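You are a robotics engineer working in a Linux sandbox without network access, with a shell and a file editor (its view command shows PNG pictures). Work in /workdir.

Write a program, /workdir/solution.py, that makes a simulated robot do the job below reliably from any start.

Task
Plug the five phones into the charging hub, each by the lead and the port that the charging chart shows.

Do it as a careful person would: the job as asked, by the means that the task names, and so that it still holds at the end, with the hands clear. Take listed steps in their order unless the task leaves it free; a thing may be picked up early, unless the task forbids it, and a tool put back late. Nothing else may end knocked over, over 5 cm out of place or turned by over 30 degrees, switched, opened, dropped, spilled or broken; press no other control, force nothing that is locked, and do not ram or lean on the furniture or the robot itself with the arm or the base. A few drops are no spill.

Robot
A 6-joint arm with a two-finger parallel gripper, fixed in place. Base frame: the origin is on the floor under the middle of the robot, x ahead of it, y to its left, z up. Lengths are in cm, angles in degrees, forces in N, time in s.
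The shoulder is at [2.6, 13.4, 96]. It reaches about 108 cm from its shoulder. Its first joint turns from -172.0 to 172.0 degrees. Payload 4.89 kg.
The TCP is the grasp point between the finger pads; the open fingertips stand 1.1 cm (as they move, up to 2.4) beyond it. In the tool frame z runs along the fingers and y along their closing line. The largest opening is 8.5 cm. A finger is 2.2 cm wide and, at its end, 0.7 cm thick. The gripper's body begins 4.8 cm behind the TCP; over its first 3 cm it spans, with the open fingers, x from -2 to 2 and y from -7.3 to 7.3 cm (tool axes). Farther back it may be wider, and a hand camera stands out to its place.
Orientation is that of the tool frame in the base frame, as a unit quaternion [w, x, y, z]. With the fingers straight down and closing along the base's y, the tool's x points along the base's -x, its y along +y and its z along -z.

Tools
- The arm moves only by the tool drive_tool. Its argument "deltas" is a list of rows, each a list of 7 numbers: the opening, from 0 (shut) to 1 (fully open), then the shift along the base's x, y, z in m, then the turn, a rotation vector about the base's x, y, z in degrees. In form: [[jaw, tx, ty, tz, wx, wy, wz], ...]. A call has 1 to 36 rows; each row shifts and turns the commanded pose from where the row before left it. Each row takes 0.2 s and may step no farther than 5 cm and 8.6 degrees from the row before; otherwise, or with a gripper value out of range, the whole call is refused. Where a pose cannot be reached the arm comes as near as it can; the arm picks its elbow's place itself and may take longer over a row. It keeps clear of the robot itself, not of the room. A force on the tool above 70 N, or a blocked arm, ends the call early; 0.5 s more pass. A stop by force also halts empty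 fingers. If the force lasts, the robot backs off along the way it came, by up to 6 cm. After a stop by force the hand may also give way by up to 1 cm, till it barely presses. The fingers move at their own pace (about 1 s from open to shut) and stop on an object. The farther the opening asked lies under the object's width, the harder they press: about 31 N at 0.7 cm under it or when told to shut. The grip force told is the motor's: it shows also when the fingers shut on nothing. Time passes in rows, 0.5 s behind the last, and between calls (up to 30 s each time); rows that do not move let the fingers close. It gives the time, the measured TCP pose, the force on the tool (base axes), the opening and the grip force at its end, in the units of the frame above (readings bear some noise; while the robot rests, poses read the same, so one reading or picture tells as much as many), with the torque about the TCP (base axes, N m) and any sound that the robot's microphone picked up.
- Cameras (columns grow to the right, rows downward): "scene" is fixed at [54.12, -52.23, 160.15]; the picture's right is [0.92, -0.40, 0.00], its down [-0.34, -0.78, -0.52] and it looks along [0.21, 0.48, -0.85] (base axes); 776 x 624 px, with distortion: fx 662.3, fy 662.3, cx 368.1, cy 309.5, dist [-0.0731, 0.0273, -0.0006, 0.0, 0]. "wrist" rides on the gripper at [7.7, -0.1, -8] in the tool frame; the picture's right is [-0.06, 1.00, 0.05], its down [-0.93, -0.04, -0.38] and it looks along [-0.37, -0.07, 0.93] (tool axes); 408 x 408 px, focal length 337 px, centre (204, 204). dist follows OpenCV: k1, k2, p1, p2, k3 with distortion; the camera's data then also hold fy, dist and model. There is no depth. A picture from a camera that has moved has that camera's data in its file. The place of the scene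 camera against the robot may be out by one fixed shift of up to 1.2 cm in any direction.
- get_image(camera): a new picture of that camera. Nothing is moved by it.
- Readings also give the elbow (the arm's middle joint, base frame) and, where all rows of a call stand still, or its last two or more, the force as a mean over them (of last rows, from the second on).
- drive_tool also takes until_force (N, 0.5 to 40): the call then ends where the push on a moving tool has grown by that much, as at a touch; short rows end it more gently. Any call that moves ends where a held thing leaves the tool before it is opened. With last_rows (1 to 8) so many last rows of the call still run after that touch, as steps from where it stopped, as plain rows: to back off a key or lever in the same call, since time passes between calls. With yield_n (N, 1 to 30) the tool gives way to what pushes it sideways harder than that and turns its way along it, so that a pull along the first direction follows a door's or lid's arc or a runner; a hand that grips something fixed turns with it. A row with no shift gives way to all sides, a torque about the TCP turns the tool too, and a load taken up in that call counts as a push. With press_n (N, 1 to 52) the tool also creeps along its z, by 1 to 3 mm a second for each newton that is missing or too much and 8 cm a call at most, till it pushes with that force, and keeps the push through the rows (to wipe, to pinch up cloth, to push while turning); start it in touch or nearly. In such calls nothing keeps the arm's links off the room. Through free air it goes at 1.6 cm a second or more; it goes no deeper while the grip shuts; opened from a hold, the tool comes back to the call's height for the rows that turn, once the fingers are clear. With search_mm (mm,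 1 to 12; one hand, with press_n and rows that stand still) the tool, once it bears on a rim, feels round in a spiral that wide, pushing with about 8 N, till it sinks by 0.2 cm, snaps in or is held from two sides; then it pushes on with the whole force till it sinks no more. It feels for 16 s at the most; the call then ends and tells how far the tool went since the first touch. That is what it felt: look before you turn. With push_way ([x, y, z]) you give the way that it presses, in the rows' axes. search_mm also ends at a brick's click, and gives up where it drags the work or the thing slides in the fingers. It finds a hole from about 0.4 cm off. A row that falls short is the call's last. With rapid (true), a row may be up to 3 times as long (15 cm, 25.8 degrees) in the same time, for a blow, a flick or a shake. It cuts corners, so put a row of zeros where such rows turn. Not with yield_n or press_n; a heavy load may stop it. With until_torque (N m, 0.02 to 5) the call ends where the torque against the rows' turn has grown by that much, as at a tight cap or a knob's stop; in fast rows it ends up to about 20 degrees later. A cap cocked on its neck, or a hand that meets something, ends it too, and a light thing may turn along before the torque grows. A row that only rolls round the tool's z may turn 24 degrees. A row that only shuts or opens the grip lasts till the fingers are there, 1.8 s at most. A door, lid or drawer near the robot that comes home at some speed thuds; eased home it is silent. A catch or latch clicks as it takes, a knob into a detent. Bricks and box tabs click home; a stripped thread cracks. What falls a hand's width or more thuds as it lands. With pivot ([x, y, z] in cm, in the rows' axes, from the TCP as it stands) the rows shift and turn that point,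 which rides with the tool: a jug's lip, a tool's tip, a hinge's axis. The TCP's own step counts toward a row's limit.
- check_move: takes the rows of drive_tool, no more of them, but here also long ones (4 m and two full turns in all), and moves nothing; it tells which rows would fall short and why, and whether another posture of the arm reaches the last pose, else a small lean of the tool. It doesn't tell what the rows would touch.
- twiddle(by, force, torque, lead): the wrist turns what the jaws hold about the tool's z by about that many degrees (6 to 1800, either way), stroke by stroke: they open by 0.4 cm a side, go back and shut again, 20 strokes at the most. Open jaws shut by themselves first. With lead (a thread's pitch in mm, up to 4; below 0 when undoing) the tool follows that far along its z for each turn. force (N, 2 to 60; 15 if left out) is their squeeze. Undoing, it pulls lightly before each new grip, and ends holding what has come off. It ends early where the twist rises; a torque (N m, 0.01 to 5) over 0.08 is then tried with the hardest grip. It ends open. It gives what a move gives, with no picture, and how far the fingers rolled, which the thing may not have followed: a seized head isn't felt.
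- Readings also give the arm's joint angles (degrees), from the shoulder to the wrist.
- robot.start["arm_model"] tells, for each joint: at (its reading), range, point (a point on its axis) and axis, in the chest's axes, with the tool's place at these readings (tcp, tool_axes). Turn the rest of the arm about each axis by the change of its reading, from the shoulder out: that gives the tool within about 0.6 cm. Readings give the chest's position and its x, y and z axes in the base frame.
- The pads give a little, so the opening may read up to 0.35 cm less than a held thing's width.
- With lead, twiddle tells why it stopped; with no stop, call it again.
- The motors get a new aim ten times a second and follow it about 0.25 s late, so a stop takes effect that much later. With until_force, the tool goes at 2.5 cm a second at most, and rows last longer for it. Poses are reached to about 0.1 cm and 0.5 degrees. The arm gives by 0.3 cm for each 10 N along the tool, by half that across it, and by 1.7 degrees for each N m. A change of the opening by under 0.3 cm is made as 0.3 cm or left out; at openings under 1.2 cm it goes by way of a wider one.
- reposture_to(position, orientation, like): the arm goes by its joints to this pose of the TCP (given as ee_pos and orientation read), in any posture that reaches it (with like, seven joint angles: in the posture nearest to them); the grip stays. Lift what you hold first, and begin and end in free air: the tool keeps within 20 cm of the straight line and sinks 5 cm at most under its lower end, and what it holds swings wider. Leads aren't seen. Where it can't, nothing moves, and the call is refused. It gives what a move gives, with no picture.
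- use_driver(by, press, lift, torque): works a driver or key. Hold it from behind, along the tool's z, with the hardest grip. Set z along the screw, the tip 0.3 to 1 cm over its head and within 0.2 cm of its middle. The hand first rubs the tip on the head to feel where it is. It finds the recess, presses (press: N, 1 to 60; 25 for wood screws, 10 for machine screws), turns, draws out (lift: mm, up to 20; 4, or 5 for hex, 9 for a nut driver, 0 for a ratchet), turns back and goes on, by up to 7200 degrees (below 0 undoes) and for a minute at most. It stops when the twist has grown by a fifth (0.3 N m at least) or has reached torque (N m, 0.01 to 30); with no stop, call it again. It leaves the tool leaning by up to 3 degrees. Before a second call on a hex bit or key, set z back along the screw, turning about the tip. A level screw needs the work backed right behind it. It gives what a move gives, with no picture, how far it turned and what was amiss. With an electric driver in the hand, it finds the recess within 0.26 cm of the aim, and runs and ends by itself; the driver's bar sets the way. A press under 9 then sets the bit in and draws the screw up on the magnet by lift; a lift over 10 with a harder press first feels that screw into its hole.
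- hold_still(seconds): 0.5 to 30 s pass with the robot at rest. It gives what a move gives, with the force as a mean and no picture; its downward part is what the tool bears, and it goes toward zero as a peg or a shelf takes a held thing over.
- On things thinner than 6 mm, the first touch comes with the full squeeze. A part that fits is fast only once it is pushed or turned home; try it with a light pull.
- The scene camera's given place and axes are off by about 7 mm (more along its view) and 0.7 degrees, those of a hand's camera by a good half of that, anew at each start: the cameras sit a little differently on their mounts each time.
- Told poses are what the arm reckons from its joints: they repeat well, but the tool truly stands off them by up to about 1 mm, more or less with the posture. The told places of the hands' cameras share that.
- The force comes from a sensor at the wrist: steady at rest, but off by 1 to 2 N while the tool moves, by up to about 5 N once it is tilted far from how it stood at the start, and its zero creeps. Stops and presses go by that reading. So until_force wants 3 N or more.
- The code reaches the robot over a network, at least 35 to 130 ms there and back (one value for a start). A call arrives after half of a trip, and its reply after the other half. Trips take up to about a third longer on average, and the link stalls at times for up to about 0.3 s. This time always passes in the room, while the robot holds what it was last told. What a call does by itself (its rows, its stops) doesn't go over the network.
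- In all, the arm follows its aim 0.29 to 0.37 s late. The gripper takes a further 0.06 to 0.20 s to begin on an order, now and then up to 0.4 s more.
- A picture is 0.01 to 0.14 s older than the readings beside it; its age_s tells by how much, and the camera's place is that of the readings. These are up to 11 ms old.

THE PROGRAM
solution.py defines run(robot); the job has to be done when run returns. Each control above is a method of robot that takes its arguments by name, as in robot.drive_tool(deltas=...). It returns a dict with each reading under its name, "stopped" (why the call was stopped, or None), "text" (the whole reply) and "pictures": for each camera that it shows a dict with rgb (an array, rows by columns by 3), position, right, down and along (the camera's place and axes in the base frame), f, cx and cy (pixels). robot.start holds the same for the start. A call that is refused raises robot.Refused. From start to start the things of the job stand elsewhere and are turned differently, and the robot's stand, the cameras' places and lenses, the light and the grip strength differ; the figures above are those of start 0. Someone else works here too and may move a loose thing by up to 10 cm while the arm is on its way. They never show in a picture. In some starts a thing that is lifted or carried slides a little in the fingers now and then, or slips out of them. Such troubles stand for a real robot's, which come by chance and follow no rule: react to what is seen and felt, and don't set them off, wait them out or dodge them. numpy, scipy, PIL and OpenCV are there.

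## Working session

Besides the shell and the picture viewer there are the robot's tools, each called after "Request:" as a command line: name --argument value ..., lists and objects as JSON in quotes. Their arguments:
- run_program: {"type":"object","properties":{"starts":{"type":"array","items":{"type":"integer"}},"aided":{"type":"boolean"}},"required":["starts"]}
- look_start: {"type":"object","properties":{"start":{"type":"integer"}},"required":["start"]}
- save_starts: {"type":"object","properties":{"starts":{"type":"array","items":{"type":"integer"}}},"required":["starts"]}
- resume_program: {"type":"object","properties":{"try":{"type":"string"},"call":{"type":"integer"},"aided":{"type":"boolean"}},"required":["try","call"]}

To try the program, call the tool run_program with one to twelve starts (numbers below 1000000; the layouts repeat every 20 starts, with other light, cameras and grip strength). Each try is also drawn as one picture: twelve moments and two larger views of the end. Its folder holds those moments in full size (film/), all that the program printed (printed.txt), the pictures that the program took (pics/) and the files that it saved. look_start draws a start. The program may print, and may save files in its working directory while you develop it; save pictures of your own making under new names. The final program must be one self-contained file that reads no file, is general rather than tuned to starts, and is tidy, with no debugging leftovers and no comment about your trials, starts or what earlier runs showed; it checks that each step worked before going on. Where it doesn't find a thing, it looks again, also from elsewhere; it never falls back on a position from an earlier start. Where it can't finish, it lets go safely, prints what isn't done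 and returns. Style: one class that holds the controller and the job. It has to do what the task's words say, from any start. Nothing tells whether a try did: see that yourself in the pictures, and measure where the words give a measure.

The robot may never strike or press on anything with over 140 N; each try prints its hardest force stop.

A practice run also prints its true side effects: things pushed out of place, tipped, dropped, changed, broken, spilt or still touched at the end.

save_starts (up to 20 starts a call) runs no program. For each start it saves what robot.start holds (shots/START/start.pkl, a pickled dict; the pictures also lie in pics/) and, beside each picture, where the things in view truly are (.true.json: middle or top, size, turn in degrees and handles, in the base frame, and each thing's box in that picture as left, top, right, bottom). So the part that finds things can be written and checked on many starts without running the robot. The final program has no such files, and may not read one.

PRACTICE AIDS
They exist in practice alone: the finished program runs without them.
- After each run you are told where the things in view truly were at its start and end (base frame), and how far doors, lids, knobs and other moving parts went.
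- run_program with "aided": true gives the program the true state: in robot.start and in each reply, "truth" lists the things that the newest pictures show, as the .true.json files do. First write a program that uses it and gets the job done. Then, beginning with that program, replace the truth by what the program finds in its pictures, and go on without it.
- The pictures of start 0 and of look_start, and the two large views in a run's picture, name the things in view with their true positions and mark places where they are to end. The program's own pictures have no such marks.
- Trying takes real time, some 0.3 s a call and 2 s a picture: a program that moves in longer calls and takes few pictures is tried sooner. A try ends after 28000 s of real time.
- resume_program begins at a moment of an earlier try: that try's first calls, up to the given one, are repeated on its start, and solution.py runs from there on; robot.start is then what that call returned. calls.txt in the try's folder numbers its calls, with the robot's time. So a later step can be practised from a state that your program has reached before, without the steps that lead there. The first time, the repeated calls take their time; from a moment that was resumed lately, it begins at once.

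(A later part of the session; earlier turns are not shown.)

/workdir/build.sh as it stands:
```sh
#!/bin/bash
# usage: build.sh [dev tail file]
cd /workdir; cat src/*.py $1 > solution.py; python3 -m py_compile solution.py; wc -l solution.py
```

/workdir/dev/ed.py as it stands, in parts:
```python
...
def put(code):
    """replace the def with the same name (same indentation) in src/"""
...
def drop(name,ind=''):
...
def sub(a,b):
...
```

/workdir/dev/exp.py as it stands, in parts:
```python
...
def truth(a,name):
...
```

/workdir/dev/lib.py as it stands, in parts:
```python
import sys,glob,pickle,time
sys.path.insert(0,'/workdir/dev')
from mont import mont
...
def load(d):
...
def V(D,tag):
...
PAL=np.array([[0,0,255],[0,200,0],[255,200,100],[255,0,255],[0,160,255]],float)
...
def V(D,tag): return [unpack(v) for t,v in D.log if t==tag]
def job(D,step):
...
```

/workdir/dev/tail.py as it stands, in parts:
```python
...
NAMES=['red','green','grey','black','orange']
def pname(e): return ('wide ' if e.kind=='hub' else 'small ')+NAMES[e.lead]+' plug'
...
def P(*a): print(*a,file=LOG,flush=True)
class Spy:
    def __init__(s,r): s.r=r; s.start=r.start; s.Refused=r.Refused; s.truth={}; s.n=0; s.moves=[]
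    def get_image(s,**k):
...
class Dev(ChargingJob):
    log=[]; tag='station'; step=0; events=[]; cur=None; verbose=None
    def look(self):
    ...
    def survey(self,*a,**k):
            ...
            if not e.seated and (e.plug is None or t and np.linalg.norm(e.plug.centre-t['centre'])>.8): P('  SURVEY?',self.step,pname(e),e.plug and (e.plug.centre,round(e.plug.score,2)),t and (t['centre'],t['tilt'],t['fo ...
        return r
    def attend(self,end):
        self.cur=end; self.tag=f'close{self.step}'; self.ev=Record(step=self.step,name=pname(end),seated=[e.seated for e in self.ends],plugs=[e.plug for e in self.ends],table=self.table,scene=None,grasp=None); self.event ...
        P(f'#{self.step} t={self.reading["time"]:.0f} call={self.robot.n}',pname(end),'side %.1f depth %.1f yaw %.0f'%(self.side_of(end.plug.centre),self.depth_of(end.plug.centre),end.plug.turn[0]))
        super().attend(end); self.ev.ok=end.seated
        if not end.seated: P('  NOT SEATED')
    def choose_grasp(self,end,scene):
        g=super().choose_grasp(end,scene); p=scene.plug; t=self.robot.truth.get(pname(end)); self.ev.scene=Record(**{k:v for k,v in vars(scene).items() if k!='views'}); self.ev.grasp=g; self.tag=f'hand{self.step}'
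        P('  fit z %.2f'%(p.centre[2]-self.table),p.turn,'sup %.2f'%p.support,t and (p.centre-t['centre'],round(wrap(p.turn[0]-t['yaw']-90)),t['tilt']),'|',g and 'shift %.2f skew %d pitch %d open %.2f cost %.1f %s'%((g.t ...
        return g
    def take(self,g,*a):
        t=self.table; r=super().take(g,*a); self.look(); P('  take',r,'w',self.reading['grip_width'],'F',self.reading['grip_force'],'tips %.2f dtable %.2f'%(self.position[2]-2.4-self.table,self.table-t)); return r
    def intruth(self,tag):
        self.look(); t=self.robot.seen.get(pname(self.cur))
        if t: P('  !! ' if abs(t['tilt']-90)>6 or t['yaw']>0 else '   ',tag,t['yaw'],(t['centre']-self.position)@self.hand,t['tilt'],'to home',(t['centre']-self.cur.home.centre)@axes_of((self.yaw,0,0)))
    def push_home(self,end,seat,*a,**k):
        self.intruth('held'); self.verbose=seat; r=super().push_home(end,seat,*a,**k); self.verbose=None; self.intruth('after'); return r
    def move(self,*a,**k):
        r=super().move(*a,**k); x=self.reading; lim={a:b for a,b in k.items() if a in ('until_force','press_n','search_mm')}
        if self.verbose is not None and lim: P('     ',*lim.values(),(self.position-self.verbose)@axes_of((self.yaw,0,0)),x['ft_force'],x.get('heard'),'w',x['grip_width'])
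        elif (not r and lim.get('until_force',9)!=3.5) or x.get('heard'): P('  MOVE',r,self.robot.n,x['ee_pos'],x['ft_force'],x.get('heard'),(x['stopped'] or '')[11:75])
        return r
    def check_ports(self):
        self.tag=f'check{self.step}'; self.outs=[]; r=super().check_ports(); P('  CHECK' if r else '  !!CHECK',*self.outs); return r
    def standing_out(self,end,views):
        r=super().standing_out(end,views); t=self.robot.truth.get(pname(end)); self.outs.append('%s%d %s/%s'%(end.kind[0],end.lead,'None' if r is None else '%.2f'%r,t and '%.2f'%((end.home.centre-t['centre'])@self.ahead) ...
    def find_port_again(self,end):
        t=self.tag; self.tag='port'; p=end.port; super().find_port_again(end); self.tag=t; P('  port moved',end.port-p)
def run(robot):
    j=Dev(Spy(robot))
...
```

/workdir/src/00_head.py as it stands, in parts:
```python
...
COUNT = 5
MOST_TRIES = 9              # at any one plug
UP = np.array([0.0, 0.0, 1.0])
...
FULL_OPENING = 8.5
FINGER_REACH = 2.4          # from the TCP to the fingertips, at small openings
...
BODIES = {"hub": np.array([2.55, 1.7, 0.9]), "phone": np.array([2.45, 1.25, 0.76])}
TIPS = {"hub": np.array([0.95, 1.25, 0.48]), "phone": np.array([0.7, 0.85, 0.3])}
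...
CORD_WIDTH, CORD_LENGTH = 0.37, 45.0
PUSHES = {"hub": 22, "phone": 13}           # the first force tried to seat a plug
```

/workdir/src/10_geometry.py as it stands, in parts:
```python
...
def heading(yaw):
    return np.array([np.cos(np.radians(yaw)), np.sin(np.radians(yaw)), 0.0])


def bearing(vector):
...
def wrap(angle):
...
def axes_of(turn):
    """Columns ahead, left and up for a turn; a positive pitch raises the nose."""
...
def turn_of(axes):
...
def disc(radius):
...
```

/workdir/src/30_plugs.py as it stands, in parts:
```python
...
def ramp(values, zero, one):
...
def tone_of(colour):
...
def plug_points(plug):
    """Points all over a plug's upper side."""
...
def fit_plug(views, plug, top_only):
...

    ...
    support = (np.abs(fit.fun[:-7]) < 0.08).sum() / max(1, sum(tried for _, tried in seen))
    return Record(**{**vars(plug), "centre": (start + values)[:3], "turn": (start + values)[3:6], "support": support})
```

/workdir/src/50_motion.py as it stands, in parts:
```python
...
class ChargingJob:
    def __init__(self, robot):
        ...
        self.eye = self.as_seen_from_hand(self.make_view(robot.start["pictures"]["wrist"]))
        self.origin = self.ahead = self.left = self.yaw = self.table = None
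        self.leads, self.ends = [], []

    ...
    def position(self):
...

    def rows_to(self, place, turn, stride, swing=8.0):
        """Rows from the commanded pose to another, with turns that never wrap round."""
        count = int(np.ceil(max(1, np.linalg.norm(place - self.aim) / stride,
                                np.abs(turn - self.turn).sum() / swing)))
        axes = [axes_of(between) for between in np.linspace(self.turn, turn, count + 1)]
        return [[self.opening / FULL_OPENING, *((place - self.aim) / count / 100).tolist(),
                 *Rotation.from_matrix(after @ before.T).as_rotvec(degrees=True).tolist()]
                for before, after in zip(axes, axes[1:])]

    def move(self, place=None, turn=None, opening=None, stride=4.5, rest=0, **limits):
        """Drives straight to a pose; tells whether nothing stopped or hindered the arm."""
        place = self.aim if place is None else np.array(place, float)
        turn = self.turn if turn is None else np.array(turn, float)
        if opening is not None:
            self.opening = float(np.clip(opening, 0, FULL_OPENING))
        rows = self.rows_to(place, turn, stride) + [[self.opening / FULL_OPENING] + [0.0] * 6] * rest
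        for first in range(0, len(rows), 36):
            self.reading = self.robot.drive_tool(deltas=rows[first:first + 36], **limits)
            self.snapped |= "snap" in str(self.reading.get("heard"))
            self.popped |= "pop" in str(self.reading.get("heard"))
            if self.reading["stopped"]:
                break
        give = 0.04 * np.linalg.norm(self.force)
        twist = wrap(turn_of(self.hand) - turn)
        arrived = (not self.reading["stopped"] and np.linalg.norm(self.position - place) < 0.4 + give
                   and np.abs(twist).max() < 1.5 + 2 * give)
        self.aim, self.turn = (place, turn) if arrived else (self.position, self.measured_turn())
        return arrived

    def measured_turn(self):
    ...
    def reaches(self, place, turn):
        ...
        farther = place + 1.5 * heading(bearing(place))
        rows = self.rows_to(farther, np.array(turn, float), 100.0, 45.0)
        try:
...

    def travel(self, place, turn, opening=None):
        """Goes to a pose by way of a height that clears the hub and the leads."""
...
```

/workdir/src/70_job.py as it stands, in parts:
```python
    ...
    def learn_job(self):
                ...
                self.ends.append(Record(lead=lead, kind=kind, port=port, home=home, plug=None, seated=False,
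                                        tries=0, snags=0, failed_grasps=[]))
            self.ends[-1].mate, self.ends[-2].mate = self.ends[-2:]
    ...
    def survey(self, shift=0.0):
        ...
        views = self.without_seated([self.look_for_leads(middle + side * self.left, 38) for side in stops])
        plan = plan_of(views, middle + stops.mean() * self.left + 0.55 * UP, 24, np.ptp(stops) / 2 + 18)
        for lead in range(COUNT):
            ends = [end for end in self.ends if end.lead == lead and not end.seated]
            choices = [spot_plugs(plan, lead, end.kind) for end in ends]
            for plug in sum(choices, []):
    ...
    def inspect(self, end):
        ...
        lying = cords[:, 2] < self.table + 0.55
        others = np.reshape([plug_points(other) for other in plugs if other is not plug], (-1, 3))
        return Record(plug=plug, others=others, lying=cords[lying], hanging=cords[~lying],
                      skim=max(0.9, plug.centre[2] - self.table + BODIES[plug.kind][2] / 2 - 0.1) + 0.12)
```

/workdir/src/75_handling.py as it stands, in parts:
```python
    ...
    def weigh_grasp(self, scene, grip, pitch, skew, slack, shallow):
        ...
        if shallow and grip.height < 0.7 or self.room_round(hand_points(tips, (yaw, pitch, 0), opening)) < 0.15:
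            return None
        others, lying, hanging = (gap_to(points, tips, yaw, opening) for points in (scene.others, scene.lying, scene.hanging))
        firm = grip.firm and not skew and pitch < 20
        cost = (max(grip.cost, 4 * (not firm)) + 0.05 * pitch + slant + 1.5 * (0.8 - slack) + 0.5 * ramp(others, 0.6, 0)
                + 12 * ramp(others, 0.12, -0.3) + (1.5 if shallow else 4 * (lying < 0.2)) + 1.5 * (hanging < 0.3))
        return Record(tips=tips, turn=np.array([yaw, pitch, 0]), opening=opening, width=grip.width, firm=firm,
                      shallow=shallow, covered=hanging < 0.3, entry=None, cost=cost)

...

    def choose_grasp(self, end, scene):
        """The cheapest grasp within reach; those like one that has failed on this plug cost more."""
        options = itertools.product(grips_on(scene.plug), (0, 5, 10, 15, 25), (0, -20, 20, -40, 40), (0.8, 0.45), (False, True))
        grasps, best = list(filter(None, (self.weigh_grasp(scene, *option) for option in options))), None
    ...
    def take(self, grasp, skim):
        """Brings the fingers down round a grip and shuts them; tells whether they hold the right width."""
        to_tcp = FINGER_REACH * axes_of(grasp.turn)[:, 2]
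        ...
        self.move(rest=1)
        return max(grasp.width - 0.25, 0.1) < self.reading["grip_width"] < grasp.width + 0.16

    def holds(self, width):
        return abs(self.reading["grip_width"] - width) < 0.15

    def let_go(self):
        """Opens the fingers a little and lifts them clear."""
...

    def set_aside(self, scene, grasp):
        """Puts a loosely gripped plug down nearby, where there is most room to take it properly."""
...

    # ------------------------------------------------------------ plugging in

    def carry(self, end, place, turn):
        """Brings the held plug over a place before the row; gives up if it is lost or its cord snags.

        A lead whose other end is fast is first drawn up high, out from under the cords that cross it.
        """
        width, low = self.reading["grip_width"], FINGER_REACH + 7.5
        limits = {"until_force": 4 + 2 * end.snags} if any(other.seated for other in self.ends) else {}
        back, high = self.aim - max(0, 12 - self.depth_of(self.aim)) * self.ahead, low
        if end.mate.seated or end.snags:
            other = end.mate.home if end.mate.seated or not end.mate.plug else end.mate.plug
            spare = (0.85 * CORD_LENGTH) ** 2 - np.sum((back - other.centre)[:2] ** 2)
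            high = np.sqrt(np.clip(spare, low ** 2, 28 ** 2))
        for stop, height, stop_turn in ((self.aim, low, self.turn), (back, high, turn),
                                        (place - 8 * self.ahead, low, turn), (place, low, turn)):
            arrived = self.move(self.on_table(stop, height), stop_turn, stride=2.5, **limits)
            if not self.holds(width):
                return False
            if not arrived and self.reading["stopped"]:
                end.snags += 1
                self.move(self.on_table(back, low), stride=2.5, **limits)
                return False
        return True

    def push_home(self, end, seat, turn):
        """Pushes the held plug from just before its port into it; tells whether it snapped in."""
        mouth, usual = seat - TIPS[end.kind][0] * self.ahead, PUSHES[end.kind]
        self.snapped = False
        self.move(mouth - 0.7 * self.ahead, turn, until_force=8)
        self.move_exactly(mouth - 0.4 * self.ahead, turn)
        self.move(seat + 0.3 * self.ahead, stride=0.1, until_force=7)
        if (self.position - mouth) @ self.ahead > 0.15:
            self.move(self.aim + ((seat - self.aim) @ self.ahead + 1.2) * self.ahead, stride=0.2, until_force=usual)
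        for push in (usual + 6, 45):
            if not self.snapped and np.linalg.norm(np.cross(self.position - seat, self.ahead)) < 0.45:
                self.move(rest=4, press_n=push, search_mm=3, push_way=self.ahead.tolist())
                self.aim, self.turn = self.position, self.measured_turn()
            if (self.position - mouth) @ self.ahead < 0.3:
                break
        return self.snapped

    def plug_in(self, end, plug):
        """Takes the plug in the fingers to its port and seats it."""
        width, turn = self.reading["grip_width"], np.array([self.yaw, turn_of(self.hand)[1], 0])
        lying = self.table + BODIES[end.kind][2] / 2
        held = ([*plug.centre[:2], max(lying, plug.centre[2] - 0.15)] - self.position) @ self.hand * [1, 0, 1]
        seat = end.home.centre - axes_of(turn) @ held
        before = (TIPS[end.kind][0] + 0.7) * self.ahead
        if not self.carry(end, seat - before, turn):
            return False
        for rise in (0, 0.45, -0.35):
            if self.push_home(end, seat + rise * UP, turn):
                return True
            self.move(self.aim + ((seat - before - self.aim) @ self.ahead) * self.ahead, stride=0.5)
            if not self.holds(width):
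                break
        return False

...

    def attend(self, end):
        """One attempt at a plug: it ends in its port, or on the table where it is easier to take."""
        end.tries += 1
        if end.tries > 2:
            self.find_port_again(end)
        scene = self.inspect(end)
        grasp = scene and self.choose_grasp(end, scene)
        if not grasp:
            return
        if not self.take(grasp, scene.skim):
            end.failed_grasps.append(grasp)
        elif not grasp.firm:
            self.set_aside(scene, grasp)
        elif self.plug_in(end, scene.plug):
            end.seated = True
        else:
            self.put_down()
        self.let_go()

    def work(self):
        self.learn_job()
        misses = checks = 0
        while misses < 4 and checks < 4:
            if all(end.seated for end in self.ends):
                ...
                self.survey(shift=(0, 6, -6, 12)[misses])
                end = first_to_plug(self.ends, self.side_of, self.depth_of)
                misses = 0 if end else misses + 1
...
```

View /workdir/my/m.png

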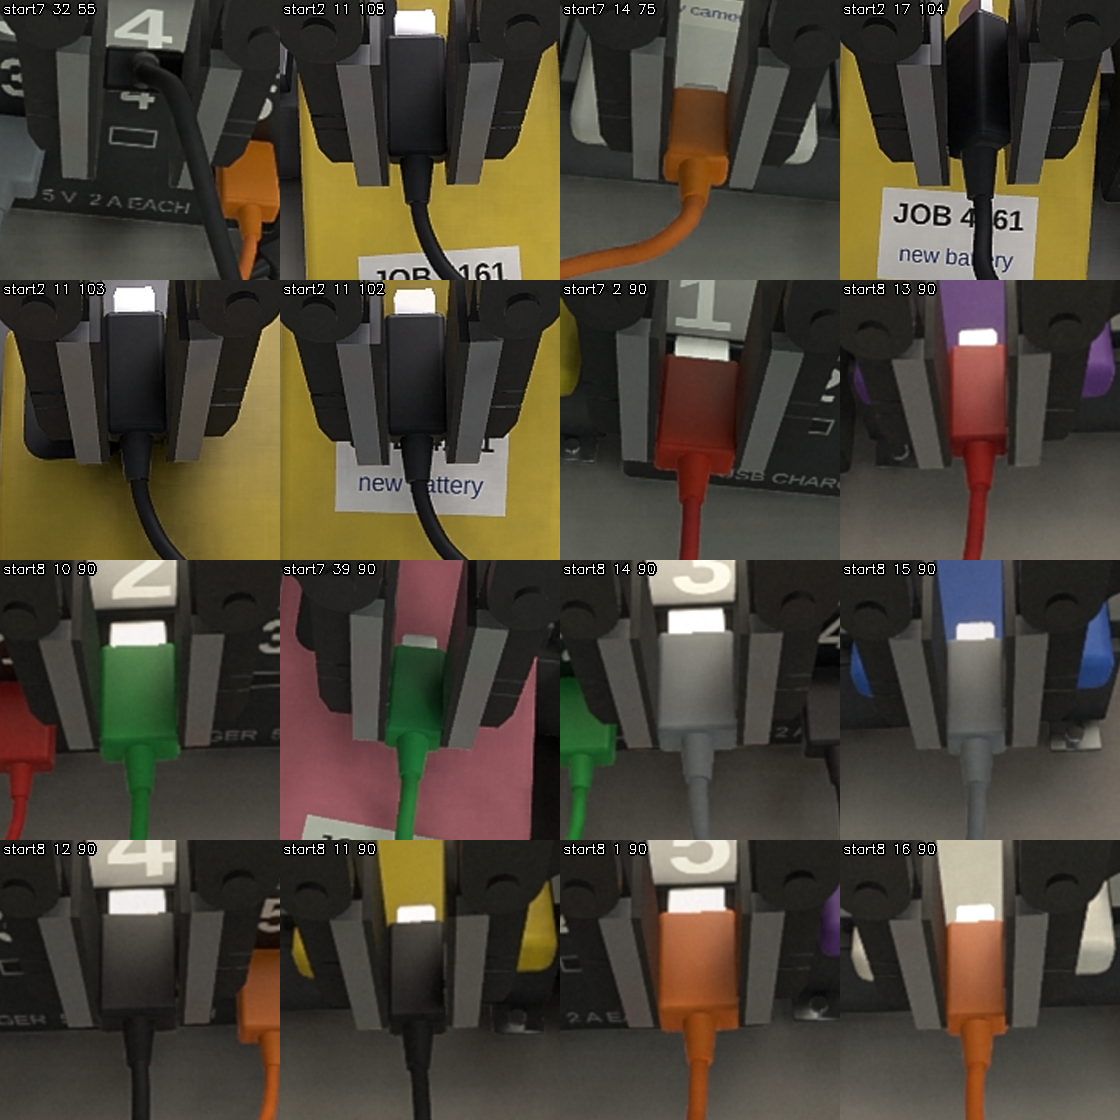

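```bash
cd /workdir && cp -r src src_v13 && cat > /tmp/e.py <<'EOF'
import sys; sys.path.insert(0,'/workdir/dev')
from ed import *
sub('MOST_TRIES = 9 ','MOST_TRIES = 7 ')
sub('''PUSHES = {"hub": 22, "phone": 13}           # the first force tried to seat a plug
''','''PUSHES = {"hub": 22, "phone": 13}           # the first force tried to seat a plug
# Offsets (left, up) at which a plug's tip feels for its port.
PROBES = ((0, 0), (0, 0.12), (0, -0.12), (0.1, 0), (-0.1, 0), (0, 0.24), (0, -0.24))
# How a hanging lead is laid down: the way still to go along its course, and the held plug's height there.
DESCENT = ((51, 57), (48, 48), (36, 40), (24, 30), (12, 19), (4, 11), (0, 8))
STRIP_DEPTH = 27            # leads are laid no farther than this in front of the row
''')
sub('''    return np.array([np.cos(np.radians(yaw)), np.sin(np.radians(yaw)), 0.0])''',
'''    return np.stack([np.cos(np.radians(yaw)), np.sin(np.radians(yaw)), np.zeros(np.shape(yaw))], -1)''')
sub('''"turn": (start + values)[3:6], "support": support})''','''"turn": (start + values)[3:6],
                     "swell": values[6], "support": support})''')
put('''
def first_to_plug(ends, depth_of):
    """An end of the lead to plug in next, so that cords once laid cover the other leads least."""
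    loose = [end for end in ends if end.plug and not end.seated and end.tries < MOST_TRIES]
    begun = [end for end in loose if end.mate.seated]
    if begun or not loose:
        return min(begun, key=lambda end: end.tries, default=None)
    centres = np.array([end.plug.centre for end in loose])
    leads, covers = np.array([end.lead for end in loose]), {}
    for end in ends:
        gaps = np.linalg.norm((likely_course(end.home, end.mate.home)[:, None] - centres)[..., :2], axis=2)
        covers[end.lead] = ramp(gaps.min(0), 7, 2) * (1 + 3 * ramp(depth_of(centres), 9, 3))

    def trouble(order):
        cover, total = sum((covers[end.lead] / 2 for end in ends if end.seated), np.zeros(len(loose))), 0.0
        for place, lead in enumerate(order):
            total += cover[leads == lead].min() + 0.4 * cover[leads == lead].mean()
            total -= 0.2 * place * max(0, sum(end.tries for end in loose if end.lead == lead) - 3)
            cover = cover + covers[lead]
        return total

    first = min(itertools.permutations(set(leads)), key=trouble)[0]
    return next(end for end in loose if end.lead == first)
''')
put('''
    def rows_to(self, place, turn, stride, swing=8.0):
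        """Poses in even steps from the commanded one to another, with turns that never wrap round."""
        count = np.ceil(max(1, np.linalg.norm(place - self.aim) / stride, np.abs(turn - self.turn).sum() / swing))
        return np.linspace([*self.aim, *self.turn], [*place, *turn], int(count) + 1)

    def rows_through(self, poses):
        return [[self.opening / FULL_OPENING, *((after[:3] - before[:3]) / 100).tolist(),
                 *Rotation.from_matrix(axes_of(after[3:]) @ axes_of(before[3:]).T).as_rotvec(degrees=True).tolist()]
                for before, after in zip(poses, poses[1:])]

    def drive(self, poses, **limits):
        """Drives through poses, one a row; tells whether nothing stopped or hindered the arm."""
        rows, place, turn = self.rows_through(poses), poses[-1][:3], poses[-1][3:]
        for first in range(0, len(rows), 36):
            self.reading = self.robot.drive_tool(deltas=rows[first:first + 36], **limits)
            self.snapped |= "snap" in str(self.reading.get("heard"))
            self.popped |= "pop" in str(self.reading.get("heard"))
            if self.reading["stopped"]:
                break
        give = 0.04 * np.linalg.norm(self.force)
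        twist = wrap(turn_of(self.hand) - turn)
        arrived = (not self.reading["stopped"] and np.linalg.norm(self.position - place) < 0.4 + give
                   and np.abs(twist).max() < 1.5 + 2 * give)
        self.aim, self.turn = (place, turn) if arrived else (self.position, self.measured_turn())
        return arrived
''')
sub('def rows_to(','def poses_to(')
put('''
    def move(self, place=None, turn=None, opening=None, stride=4.5, rest=0, **limits):
        """Drives straight to a pose, and rests there for some rows."""
        place = self.aim if place is None else np.array(place, float)
        turn = self.turn if turn is None else np.array(turn, float)
        if opening is not None:
            self.opening = float(np.clip(opening, 0, FULL_OPENING))
        poses = self.poses_to(place, turn, stride)
        return self.drive([*poses] + [poses[-1]] * rest, **limits)

    def glide(self, stops):
        """Drives through (place, turn) pairs in one sweep, so smoothly that a hanging lead doesn't swing."""
        poses = np.array([[*self.aim, *self.turn]] + [[*place, *turn] for place, turn in stops])
        legs = np.diff(poses, axis=0)
        way = np.cumsum([0, *np.maximum(np.linalg.norm(legs[:, :3], axis=1), np.abs(legs[:, 3:]).sum(1) / 1.8) + 1e-6])
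        count = int(np.ceil(max(min(way[-1] / 2.2, 29), way[-1] / 4.6)))
        pace = np.convolve(np.ones(count), np.ones(7))
        marks = np.cumsum([0, *pace, 0]) / pace.sum() * way[-1]
        return self.drive(np.stack([np.interp(marks, way, column) for column in poses.T], 1))
''')
sub('''rows = self.rows_to(farther, np.array(turn, float), 100.0, 45.0)''','''rows = self.rows_through(self.poses_to(farther, np.array(turn, float), 100.0, 45.0))''')
sub('''    def travel(self''','''    def leaning(self, place, yaw):
        """The hand's turn at a high place: upright, or leaning back as far as the arm's reach calls for."""
        outward = heading(bearing(place) - yaw)[:2]
        return [yaw, *next((lean for lean in (0, 15, 30) if self.reaches(place, [yaw, *lean * outward])), 45) * outward]

    def travel(self''')
sub('''        self.origin = self.ahead = self.left = self.yaw = self.table = None''','''        self.origin = self.ahead = self.left = self.yaw = self.table = self.plan = None''')
sub('''        plan = plan_of(views, middle + stops''','''        self.plan = plan_of(views, middle + stops''')
sub('''choices = [spot_plugs(plan, lead, end.kind) for end in ends]''','''choices = [spot_plugs(self.plan, lead, end.kind) for end in ends]''')
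sub('''tries=0, snags=0, failed''','''tries=0, failed''')
sub('''            return None
        cords = cord_points(''','''            return None
        others = np.reshape([plug_points(other) for other in plugs if other is not plug], (-1, 3))
        if not end.mate.seated:
            twin = fit_plug(views, Record(**{**vars(plug), "kind": end.mate.kind}), tone_of(self.leads[end.lead]) == "pale")
            if twin.support > plug.support and abs(twin.swell) < abs(plug.swell):
                end, plug = end.mate, twin
        cords = cord_points(''')
sub('''        others = np.reshape([plug_points(other) for other in plugs if other is not plug], (-1, 3))
        return Record(plug=plug, others=others, lying=cords[lying], hanging=cords[~lying],
                      skim=max(0.9, plug.centre[2] - self.table + BODIES[plug.kind][2] / 2 - 0.1) + 0.12)''',
'''        raised = plug.centre[2] - self.table - BODIES[plug.kind][2] / 2
        return Record(end=end, plug=plug, others=others, lying=cords[lying], hanging=cords[~lying],
                      flat=raised < 0.22 and abs(plug.turn[1]) < 10, skim=max(1.0, raised + BODIES[plug.kind][2]) + 0.02)''')
sub('''        firm = grip.firm and not skew and pitch < 20''','''        firm = grip.firm and scene.flat and not skew and pitch < 20 and not (shallow and grip.height < 0.85)''')
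sub('def choose_grasp(self, end, scene):','def choose_grasp(self, scene):')
sub('''        options = itertools.product(grips_on''','''        end = scene.end
        options = itertools.product(grips_on''')
sub('''tells whether they hold the right width."""''','''tells whether they got there."""''')
sub('''        return max(grasp.width - 0.25, 0.1) < self.reading["grip_width"] < grasp.width + 0.16
''','''        return True
''')
put('''
    def holds(self, width):
        return -0.2 < self.reading["grip_width"] - width < 0.16
''')
drop('set_aside','    ')
put('''
    def carry(self, end, place, turn):
        """The curve from a port along which its lead can lie with the other plug on the clearest table.

        Gives points a centimetre apart, the yaws that lead along them to the port, and a cost.
        """
        plan, sides = self.plan, self.side_of(np.array([other.port for other in self.ends]))
        own = cv2.dilate(plan.shares[end.lead], disc(0.6 / plan.step)) > 0.35
        taken = (cv2.blur(np.delete(plan.shares, end.lead, 0).max(0), (3, 3)) > 0.3) & ~own
        room, courses = ndimage.distance_transform_edt(~taken) * plan.step, []
        way = np.sign(self.side_of(end.port) - self.side_of(end.mate.port))
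        for straight, radius, bend in itertools.product(range(3, 20, 2), range(8, 24, 2), range(60, 121, 10)):
            yaws = self.yaw + way * np.clip(np.degrees((np.arange(DESCENT[0][0] + 1) - straight) / radius), 0, bend)
            points = self.on_table(end.port) - np.cumsum(heading(yaws), axis=0)
            gaps = ndimage.map_coordinates(room, (points[-14:] - plan.points[0, 0]).T[1::-1] / plan.step, order=0, mode="nearest")
            beyond = max(0, self.depth_of(points).max() - STRIP_DEPTH, 13 - self.depth_of(points[-1]),
                         self.side_of(points[-1]) - sides.max() - 8, sides.min() - 6 - self.side_of(points[-1]))
            cost = 3 * ramp(gaps[-6:], 5, 0).mean() + ramp(gaps, 3, 0).mean() + 2 * beyond + 3 / radius
            courses.append(Record(points=points, yaws=yaws, cost=cost))
        return min(courses, key=lambda course: course.cost)

    def draw_out(self, width):
        """Lifts the held lead till it hangs free of all others; gives up if it is lost or snags."""
        start = self.aim
        over = start - np.clip(20 - self.depth_of(start), 0, 8) * self.ahead
        self.move(self.on_table(start, FINGER_REACH + 7.5), stride=1.5)
        self.glide([(self.on_table(over, 17), (self.yaw, 40, 0))])
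        self.move(rest=2)
        slack = self.force
        for height in np.linspace(17, DESCENT[0][1] + FINGER_REACH, 6)[1:]:
            self.move(self.on_table(over, height), (self.yaw, 40, 0), stride=1.5, rest=3)
            if not self.holds(width) or np.linalg.norm(self.force - slack) > 1.5:
                self.glide([(self.on_table(over, 14), (self.yaw, 0, 0))])
                return False
        return True

    def lay_out(self, course, width):
        """Lowers the hanging lead along a course, so that its free plug comes to lie flat at the far end."""
        stops = []
        for at in range(DESCENT[0][0], 3, -3):
            place = course.points[at] + (np.interp(at, *np.transpose(DESCENT[::-1])) + 2) * UP
            upright = stops and not any(stops[-1][1][1:])
            stops.append((place, [course.yaws[at], 0, 0] if upright else self.leaning(place, course.yaws[at])))
        self.glide(stops[:1])
        self.glide(stops[1:])
        return self.holds(width)
''')
sub('def carry(self, end, place, turn):','def resting_course(self, end):')
sub('''    # ------------------------------------------------------------ plugging in

    def resting''','''    # ------------------------------------------------------------ laying a lead out

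    def resting''')
put('''
    def push_home(self, end, seat, turn):
        """Feels for the port with the held plug's tip and pushes it in; tells whether it snapped home."""
        width, mouth = self.reading["grip_width"], seat - TIPS[end.kind][0] * self.ahead
        self.snapped = False
        self.move(mouth - 0.7 * self.ahead, turn, until_force=8)
        for aside, rise in PROBES:
            shift = aside * self.left + rise * UP
            self.move_exactly(mouth + shift - 0.4 * self.ahead, turn)
            self.move(seat + shift + 0.3 * self.ahead, stride=0.1, until_force=7)
            for push, entered in ((PUSHES[end.kind], 0.05), (38, 0.3)):
                if not self.snapped and (self.position - mouth) @ self.ahead > entered:
                    self.move(seat + shift + 1.2 * self.ahead, turn, stride=0.2, until_force=push)
            if self.snapped:
                return True
            self.move(mouth + shift - 0.5 * self.ahead, turn, stride=0.5)
            if not self.holds(width):
                break
        return False
''')
put('''
    def plug_in(self, end, plug):
        """Takes the plug in the fingers to its port and seats it; the first plug of a lead draws it out on the way."""
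        width, turn = self.reading["grip_width"], np.array([self.yaw, turn_of(self.hand)[1], 0])
        held = (self.on_table(plug.centre, BODIES[end.kind][2] / 2) - self.position) @ self.hand * [1, 0, 1]
        seat = end.home.centre - axes_of(turn) @ held
        above = self.on_table(seat - (TIPS[end.kind][0] + 0.7) * self.ahead, FINGER_REACH + 7.5)
        if end.mate.seated:
            self.move([*self.aim[:2], above[2]], stride=1.5)
            self.glide([(above - 7 * self.ahead, turn), (above, turn)])
        elif self.draw_out(width) and self.lay_out(self.resting_course(end), width):
            self.move(above, turn, stride=1.5)
        else:
            return False
        return self.holds(width) and self.push_home(end, seat, turn)
''')
put('''
    def put_down(self, end):
        """Lays the held plug on the table, well in front of the row and with its cord stretched out."""
        self.move(self.aim - max(0, 6 - self.depth_of(self.aim)) * self.ahead * (self.aim[2] > self.table + 5), stride=1.5)
        self.move(self.on_table(self.aim, FINGER_REACH + 7.5), stride=1.5)
        if self.reading["grip_width"] < 0.15:
            return
        if end and end.mate.seated:
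            course = self.resting_course(end.mate)
            spot, yaw = course.points[-5], course.yaws[-5] + 180
        else:
            spot, yaw = self.aim + (self.depth_of(self.aim) - STRIP_DEPTH + 7) * self.ahead, self.turn[0]
        self.glide([(self.on_table(spot, FINGER_REACH + 7.5), (self.unwound(yaw, spot), 0, 0))])
        self.move(self.on_table(spot, FINGER_REACH + 2.5), stride=2)
        self.move(self.on_table(spot, FINGER_REACH + 0.2), stride=0.25, until_force=4)
''')
put('''
    def attend(self, end):
        """One attempt at a lead: a plug ends in its port, or the lead lies where it is easier to take."""
        scene, grasp = self.choose_end(end)
        if not grasp:
            return
        end = scene.end
        end.tries += 1
        taken = self.take(grasp, scene.skim)
        if taken and grasp.firm and self.holds(grasp.width):
            end.seated = self.plug_in(end, scene.plug)
            end.doubtful = not end.seated
            if not end.seated:
                self.put_down(end)
        elif taken and (self.holds(grasp.width) or self.holds(BODIES[end.kind][2])):
            width = self.reading["grip_width"]
            if not end.mate.seated and self.draw_out(width):
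                self.lay_out(self.resting_course(end), width)
            self.put_down(end)
        else:
            end.failed_grasps.append(grasp)
        self.let_go()
''')
sub('''    def attend(self, end):''','''    def choose_end(self, first):
        """The scene and grasp for the better one of a lead's loose plugs."""
        def handicap(end):
            return 0.7 * end.tries + (0 if end.mate.seated else self.resting_course(end).cost + 0.5 * (end.kind == "phone"))

        best, least = (None, None), np.inf
        for end in sorted((first, first.mate), key=handicap):
            if end.seated or not end.plug or least < handicap(end) + 0.5:
                continue
            scene = self.inspect(end)
            grasp = scene and self.choose_grasp(scene)
            if not grasp:
                end.tries += 1
            elif grasp.cost + handicap(scene.end) < least:
                best, least = (scene, grasp), grasp.cost + handicap(scene.end)
        return best

    def attend(self, end):''')
sub('''            end.doubtful = not end.seated
            if not end.seated:
                self.put_down(end)
''','''            if not end.seated:
                self.put_down(end)
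''')
sub('''                self.put_down()
                self.let_go()''','''                self.put_down(None)
                self.let_go()''')
sub('first_to_plug(self.ends, self.side_of, self.depth_of)','first_to_plug(self.ends, self.depth_of)')
sub('''    def push_home(''','''    # ------------------------------------------------------------ plugging in

    def push_home(''')

s=open('/workdir/dev/tail.py').read()
a=s.index('    def attend(self,end):'); b=s.index('    def intruth')
s=s[:a]+'''    def attend(self,end):
        if self.reading['time']>LIMIT: raise RuntimeError('dev time limit')
        self.sub=0; P(f'#{self.step} t={self.reading["time"]:.0f} call={self.robot.n}',NAMES[end.lead]); n=sum(e.seated for e in self.ends)
        self.before={k:t for k,t in self.robot.truth.items() if 'plug' in k and NAMES[end.lead] not in k}; self.expect=None
        super().attend(end)
        if sum(e.seated for e in self.ends)==n: P('  NOT SEATED')
    def inspect(self,end):
        self.sub+=1; st=self.step*10+self.sub; self.tag=f'close{st}'; self.ev=Record(step=st,name=pname(end),seated=[e.seated for e in self.ends],plugs=[e.plug for e in self.ends],table=self.table,scene=None,grasp=None); self.events.append(self.ev)
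        r=super().inspect(end); P(' ',st,pname(end),'side %.1f depth %.1f yaw %.0f'%(self.side_of(end.plug.centre),self.depth_of(end.plug.centre),end.plug.turn[0]),'' if r else '!!UNSEEN','!!TWIN' if r and r.end is not end else '')
        if r: r.st=st
        return r
    def choose_grasp(self,scene):
        g=super().choose_grasp(scene); p=scene.plug; t=self.robot.truth.get(pname(scene.end)); self.ev.scene=Record(**{k:v for k,v in vars(scene).items() if k!='end'}); self.ev.grasp=g
        P('  fit z %.2f'%(p.centre[2]-self.table),p.turn.round(),'sup %.2f sw %.2f'%(p.support,p.swell),t and (p.centre-t['centre'],round(wrap(p.turn[0]-t['yaw']-90)),t['tilt']),'|',g and 'shift %.2f skew %d pitch %d open %.2f cost %.1f %s'%((g.tips-p.centre)@heading(p.turn[0]),wrap(g.turn[0]-p.turn[0]),g.turn[1],g.opening,g.cost,' '.join(k for k,x in (('SHALLOW',g.shallow),('LOOSE',not g.firm),('SWEEP',g.entry is not None)) if x)))
        return g
    def choose_end(self,end):
        s,g=super().choose_end(end)
        if s: self.cur=s.end; self.tag=f'hand{s.st}'
        return s,g
    def take(self,g,*a):
        t=self.table; r=super().take(g,*a); self.look(); P('  take',pname(self.cur),r,'w',self.reading['grip_width'],'F',self.reading['grip_force'],'tips %.2f dtable %.2f'%(self.position[2]-2.4-self.table,self.table-t)); return r
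    def snap(self,name):
        x=self.robot.get_image(camera='scene'); cv2.imwrite(f'sc{self.step}{name}.jpg',np.asarray(x['pictures']['scene']['rgb'])[...,::-1]); t=self.robot.seen.get(pname(self.cur.mate)); return t and ((t['centre']-self.position).round(1),t['tilt'])
    def draw_out(self,w):
        n=len(self.robot.moves); r=super().draw_out(w); f=np.array([m[3]['ft_force'] for m in self.robot.moves[n+2:]]); P('  draw' if r else '  !!draw',np.linalg.norm(f-f[0],axis=1)[1:].round(1),SNAP and self.snap('a')); return r
    def lay_out(self,c,w):
        r=super().lay_out(c,w); self.expect=(self.cur.mate,c); SNAP and self.snap('b'); return r
'''+s[b:]
s=s.replace('''        return r
    def attend''','''        for k,t in self.before.items():
            u=self.robot.truth[k]; d=np.linalg.norm(np.subtract(u['centre'],t['centre']))
            if d>(0.25 if t['centre'][2]>self.table+3 else 3): P('  !!DISTURBED' if t['centre'][2]>self.table+3 else '  moved',k,round(d,1),u['tilt'])
        self.before={}
        if self.expect:
            e,c=self.expect; t=self.robot.truth.get(pname(e)); self.expect=None
            if t: P('  laid cost %.1f bend %d'%(c.cost,c.yaws[-1]-self.yaw),'side %.0f depth %.0f'%(self.side_of(c.points[-1]),self.depth_of(c.points[-1])),'off',((t['centre']-c.points[-1])@axes_of((c.yaws[-1],0,0))).round(1),'yaw',round(wrap(t['yaw']-90-c.yaws[-1])),t['tilt'],'h %.1f'%np.ptp(t['foot_top_z']))
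        return r
    def attend''',1)
s=s.replace("cur=None; verbose=None","cur=None; verbose=None; before={}; expect=None; scans=0")
s=s.replace("class Spy:","LIMIT=1150; SNAP=True; SCAN=2\nclass Spy:")
s=s.replace('''        self.intruth('held'); self.verbose''','''        self.intruth('held'); self.scans+=1
        if self.scans<=SCAN:
            turn=a[0]; mouth=seat-TIPS[end.kind][0]*self.ahead; self.move(mouth-0.7*self.ahead,turn,until_force=8); self.snapped=False
            for name,ax in (('z',UP),('y',self.left)):
                out=[]
                for d in (-.25,-.2,-.15,-.1,-.05,0,.05,.1,.15,.2,.25):
                    self.move_exactly(mouth+d*ax-.3*self.ahead,turn); self.move(seat+d*ax,stride=.05,until_force=3.5); out.append('%.2f'%((self.position-mouth)@self.ahead))
                    if self.snapped: P('  scan snapped',name,*out); return True
                    self.move(mouth+d*ax-.3*self.ahead,turn,stride=.5)
                P('  scan',name,*out)
        self.verbose''')
open('/workdir/dev/tail.py','w').write(s)
EOF
python3 /tmp/e.py && ./build.sh dev/tail.py && cat > dev/t4.py <<'EOF'
from lib import *
D=load('013_start8'); j,ev,end=job(D,1); j.q=V(D,'survey1')
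for a,b in zip(j.ends[::2],j.ends[1::2]): a.mate,b.mate=b,a; a.tries=b.tries=0
j.survey()
t=time.time()
im=np.clip(np.tensordot(j.plan.shares,PAL,(0,0)),0,255).astype(np.uint8)
for e in j.ends:
    c=j.resting_course(e); print(pname(e.lead,e.kind),round(c.cost,2),c.yaws[-1].round(),j.side_of(c.points[-1]).round(),j.depth_of(c.points[-1]).round())
    for p in c.points: cv2.circle(im,tuple(((p-j.plan.points[0,0])[:2]/j.plan.step).astype(int).tolist()),1,PAL[e.lead].tolist(),-1)
print(time.time()-t); e=first_to_plug(j.ends,j.depth_of); print(e.lead)
cv2.imwrite('my/m.png',im.transpose(1,0,2)[::-1,::-1])
class R:
    Refused=Exception
    def drive_tool(s,deltas,**k):
        d=np.array(deltas); print(len(d),np.linalg.norm(d[:,1:4],axis=1).max()*100,np.linalg.norm(d[:,4:],axis=1).max()); raise KeyError
j.robot=R(); j.opening=0; j.turn=np.array([0,40,0.]); j.aim=np.array([60,20,130.])
for st in ([((50,-30,128),(120,-15,-26))],[((60,20,130),(0,40,0))]):
    try: j.glide(st)
    except KeyError: pass
EOF
python3 dev/t4.py
```

```text
1406 solution.py
wide red plug 1.42 78.0 -33.0 22.0
small red plug 0.73 -92.0 16.0 26.0
wide green plug 0.76 -122.0 31.0 16.0
small green plug 2.49 108.0 -11.0 14.0
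wide grey plug 0.15 88.0 -37.0 24.0
small grey plug 2.73 -122.0 4.0 14.0
wide black plug 0.7 -122.0 30.0 16.0
small black plug 0.15 118.0 -22.0 17.0
wide orange plug 2.11 98.0 -37.0 22.0
small orange plug 0.47 -72.0 17.0 26.0
0.4846305847167969
0
36 1.7596345961618112 4.545549625913158
8 0.0 0.0
```

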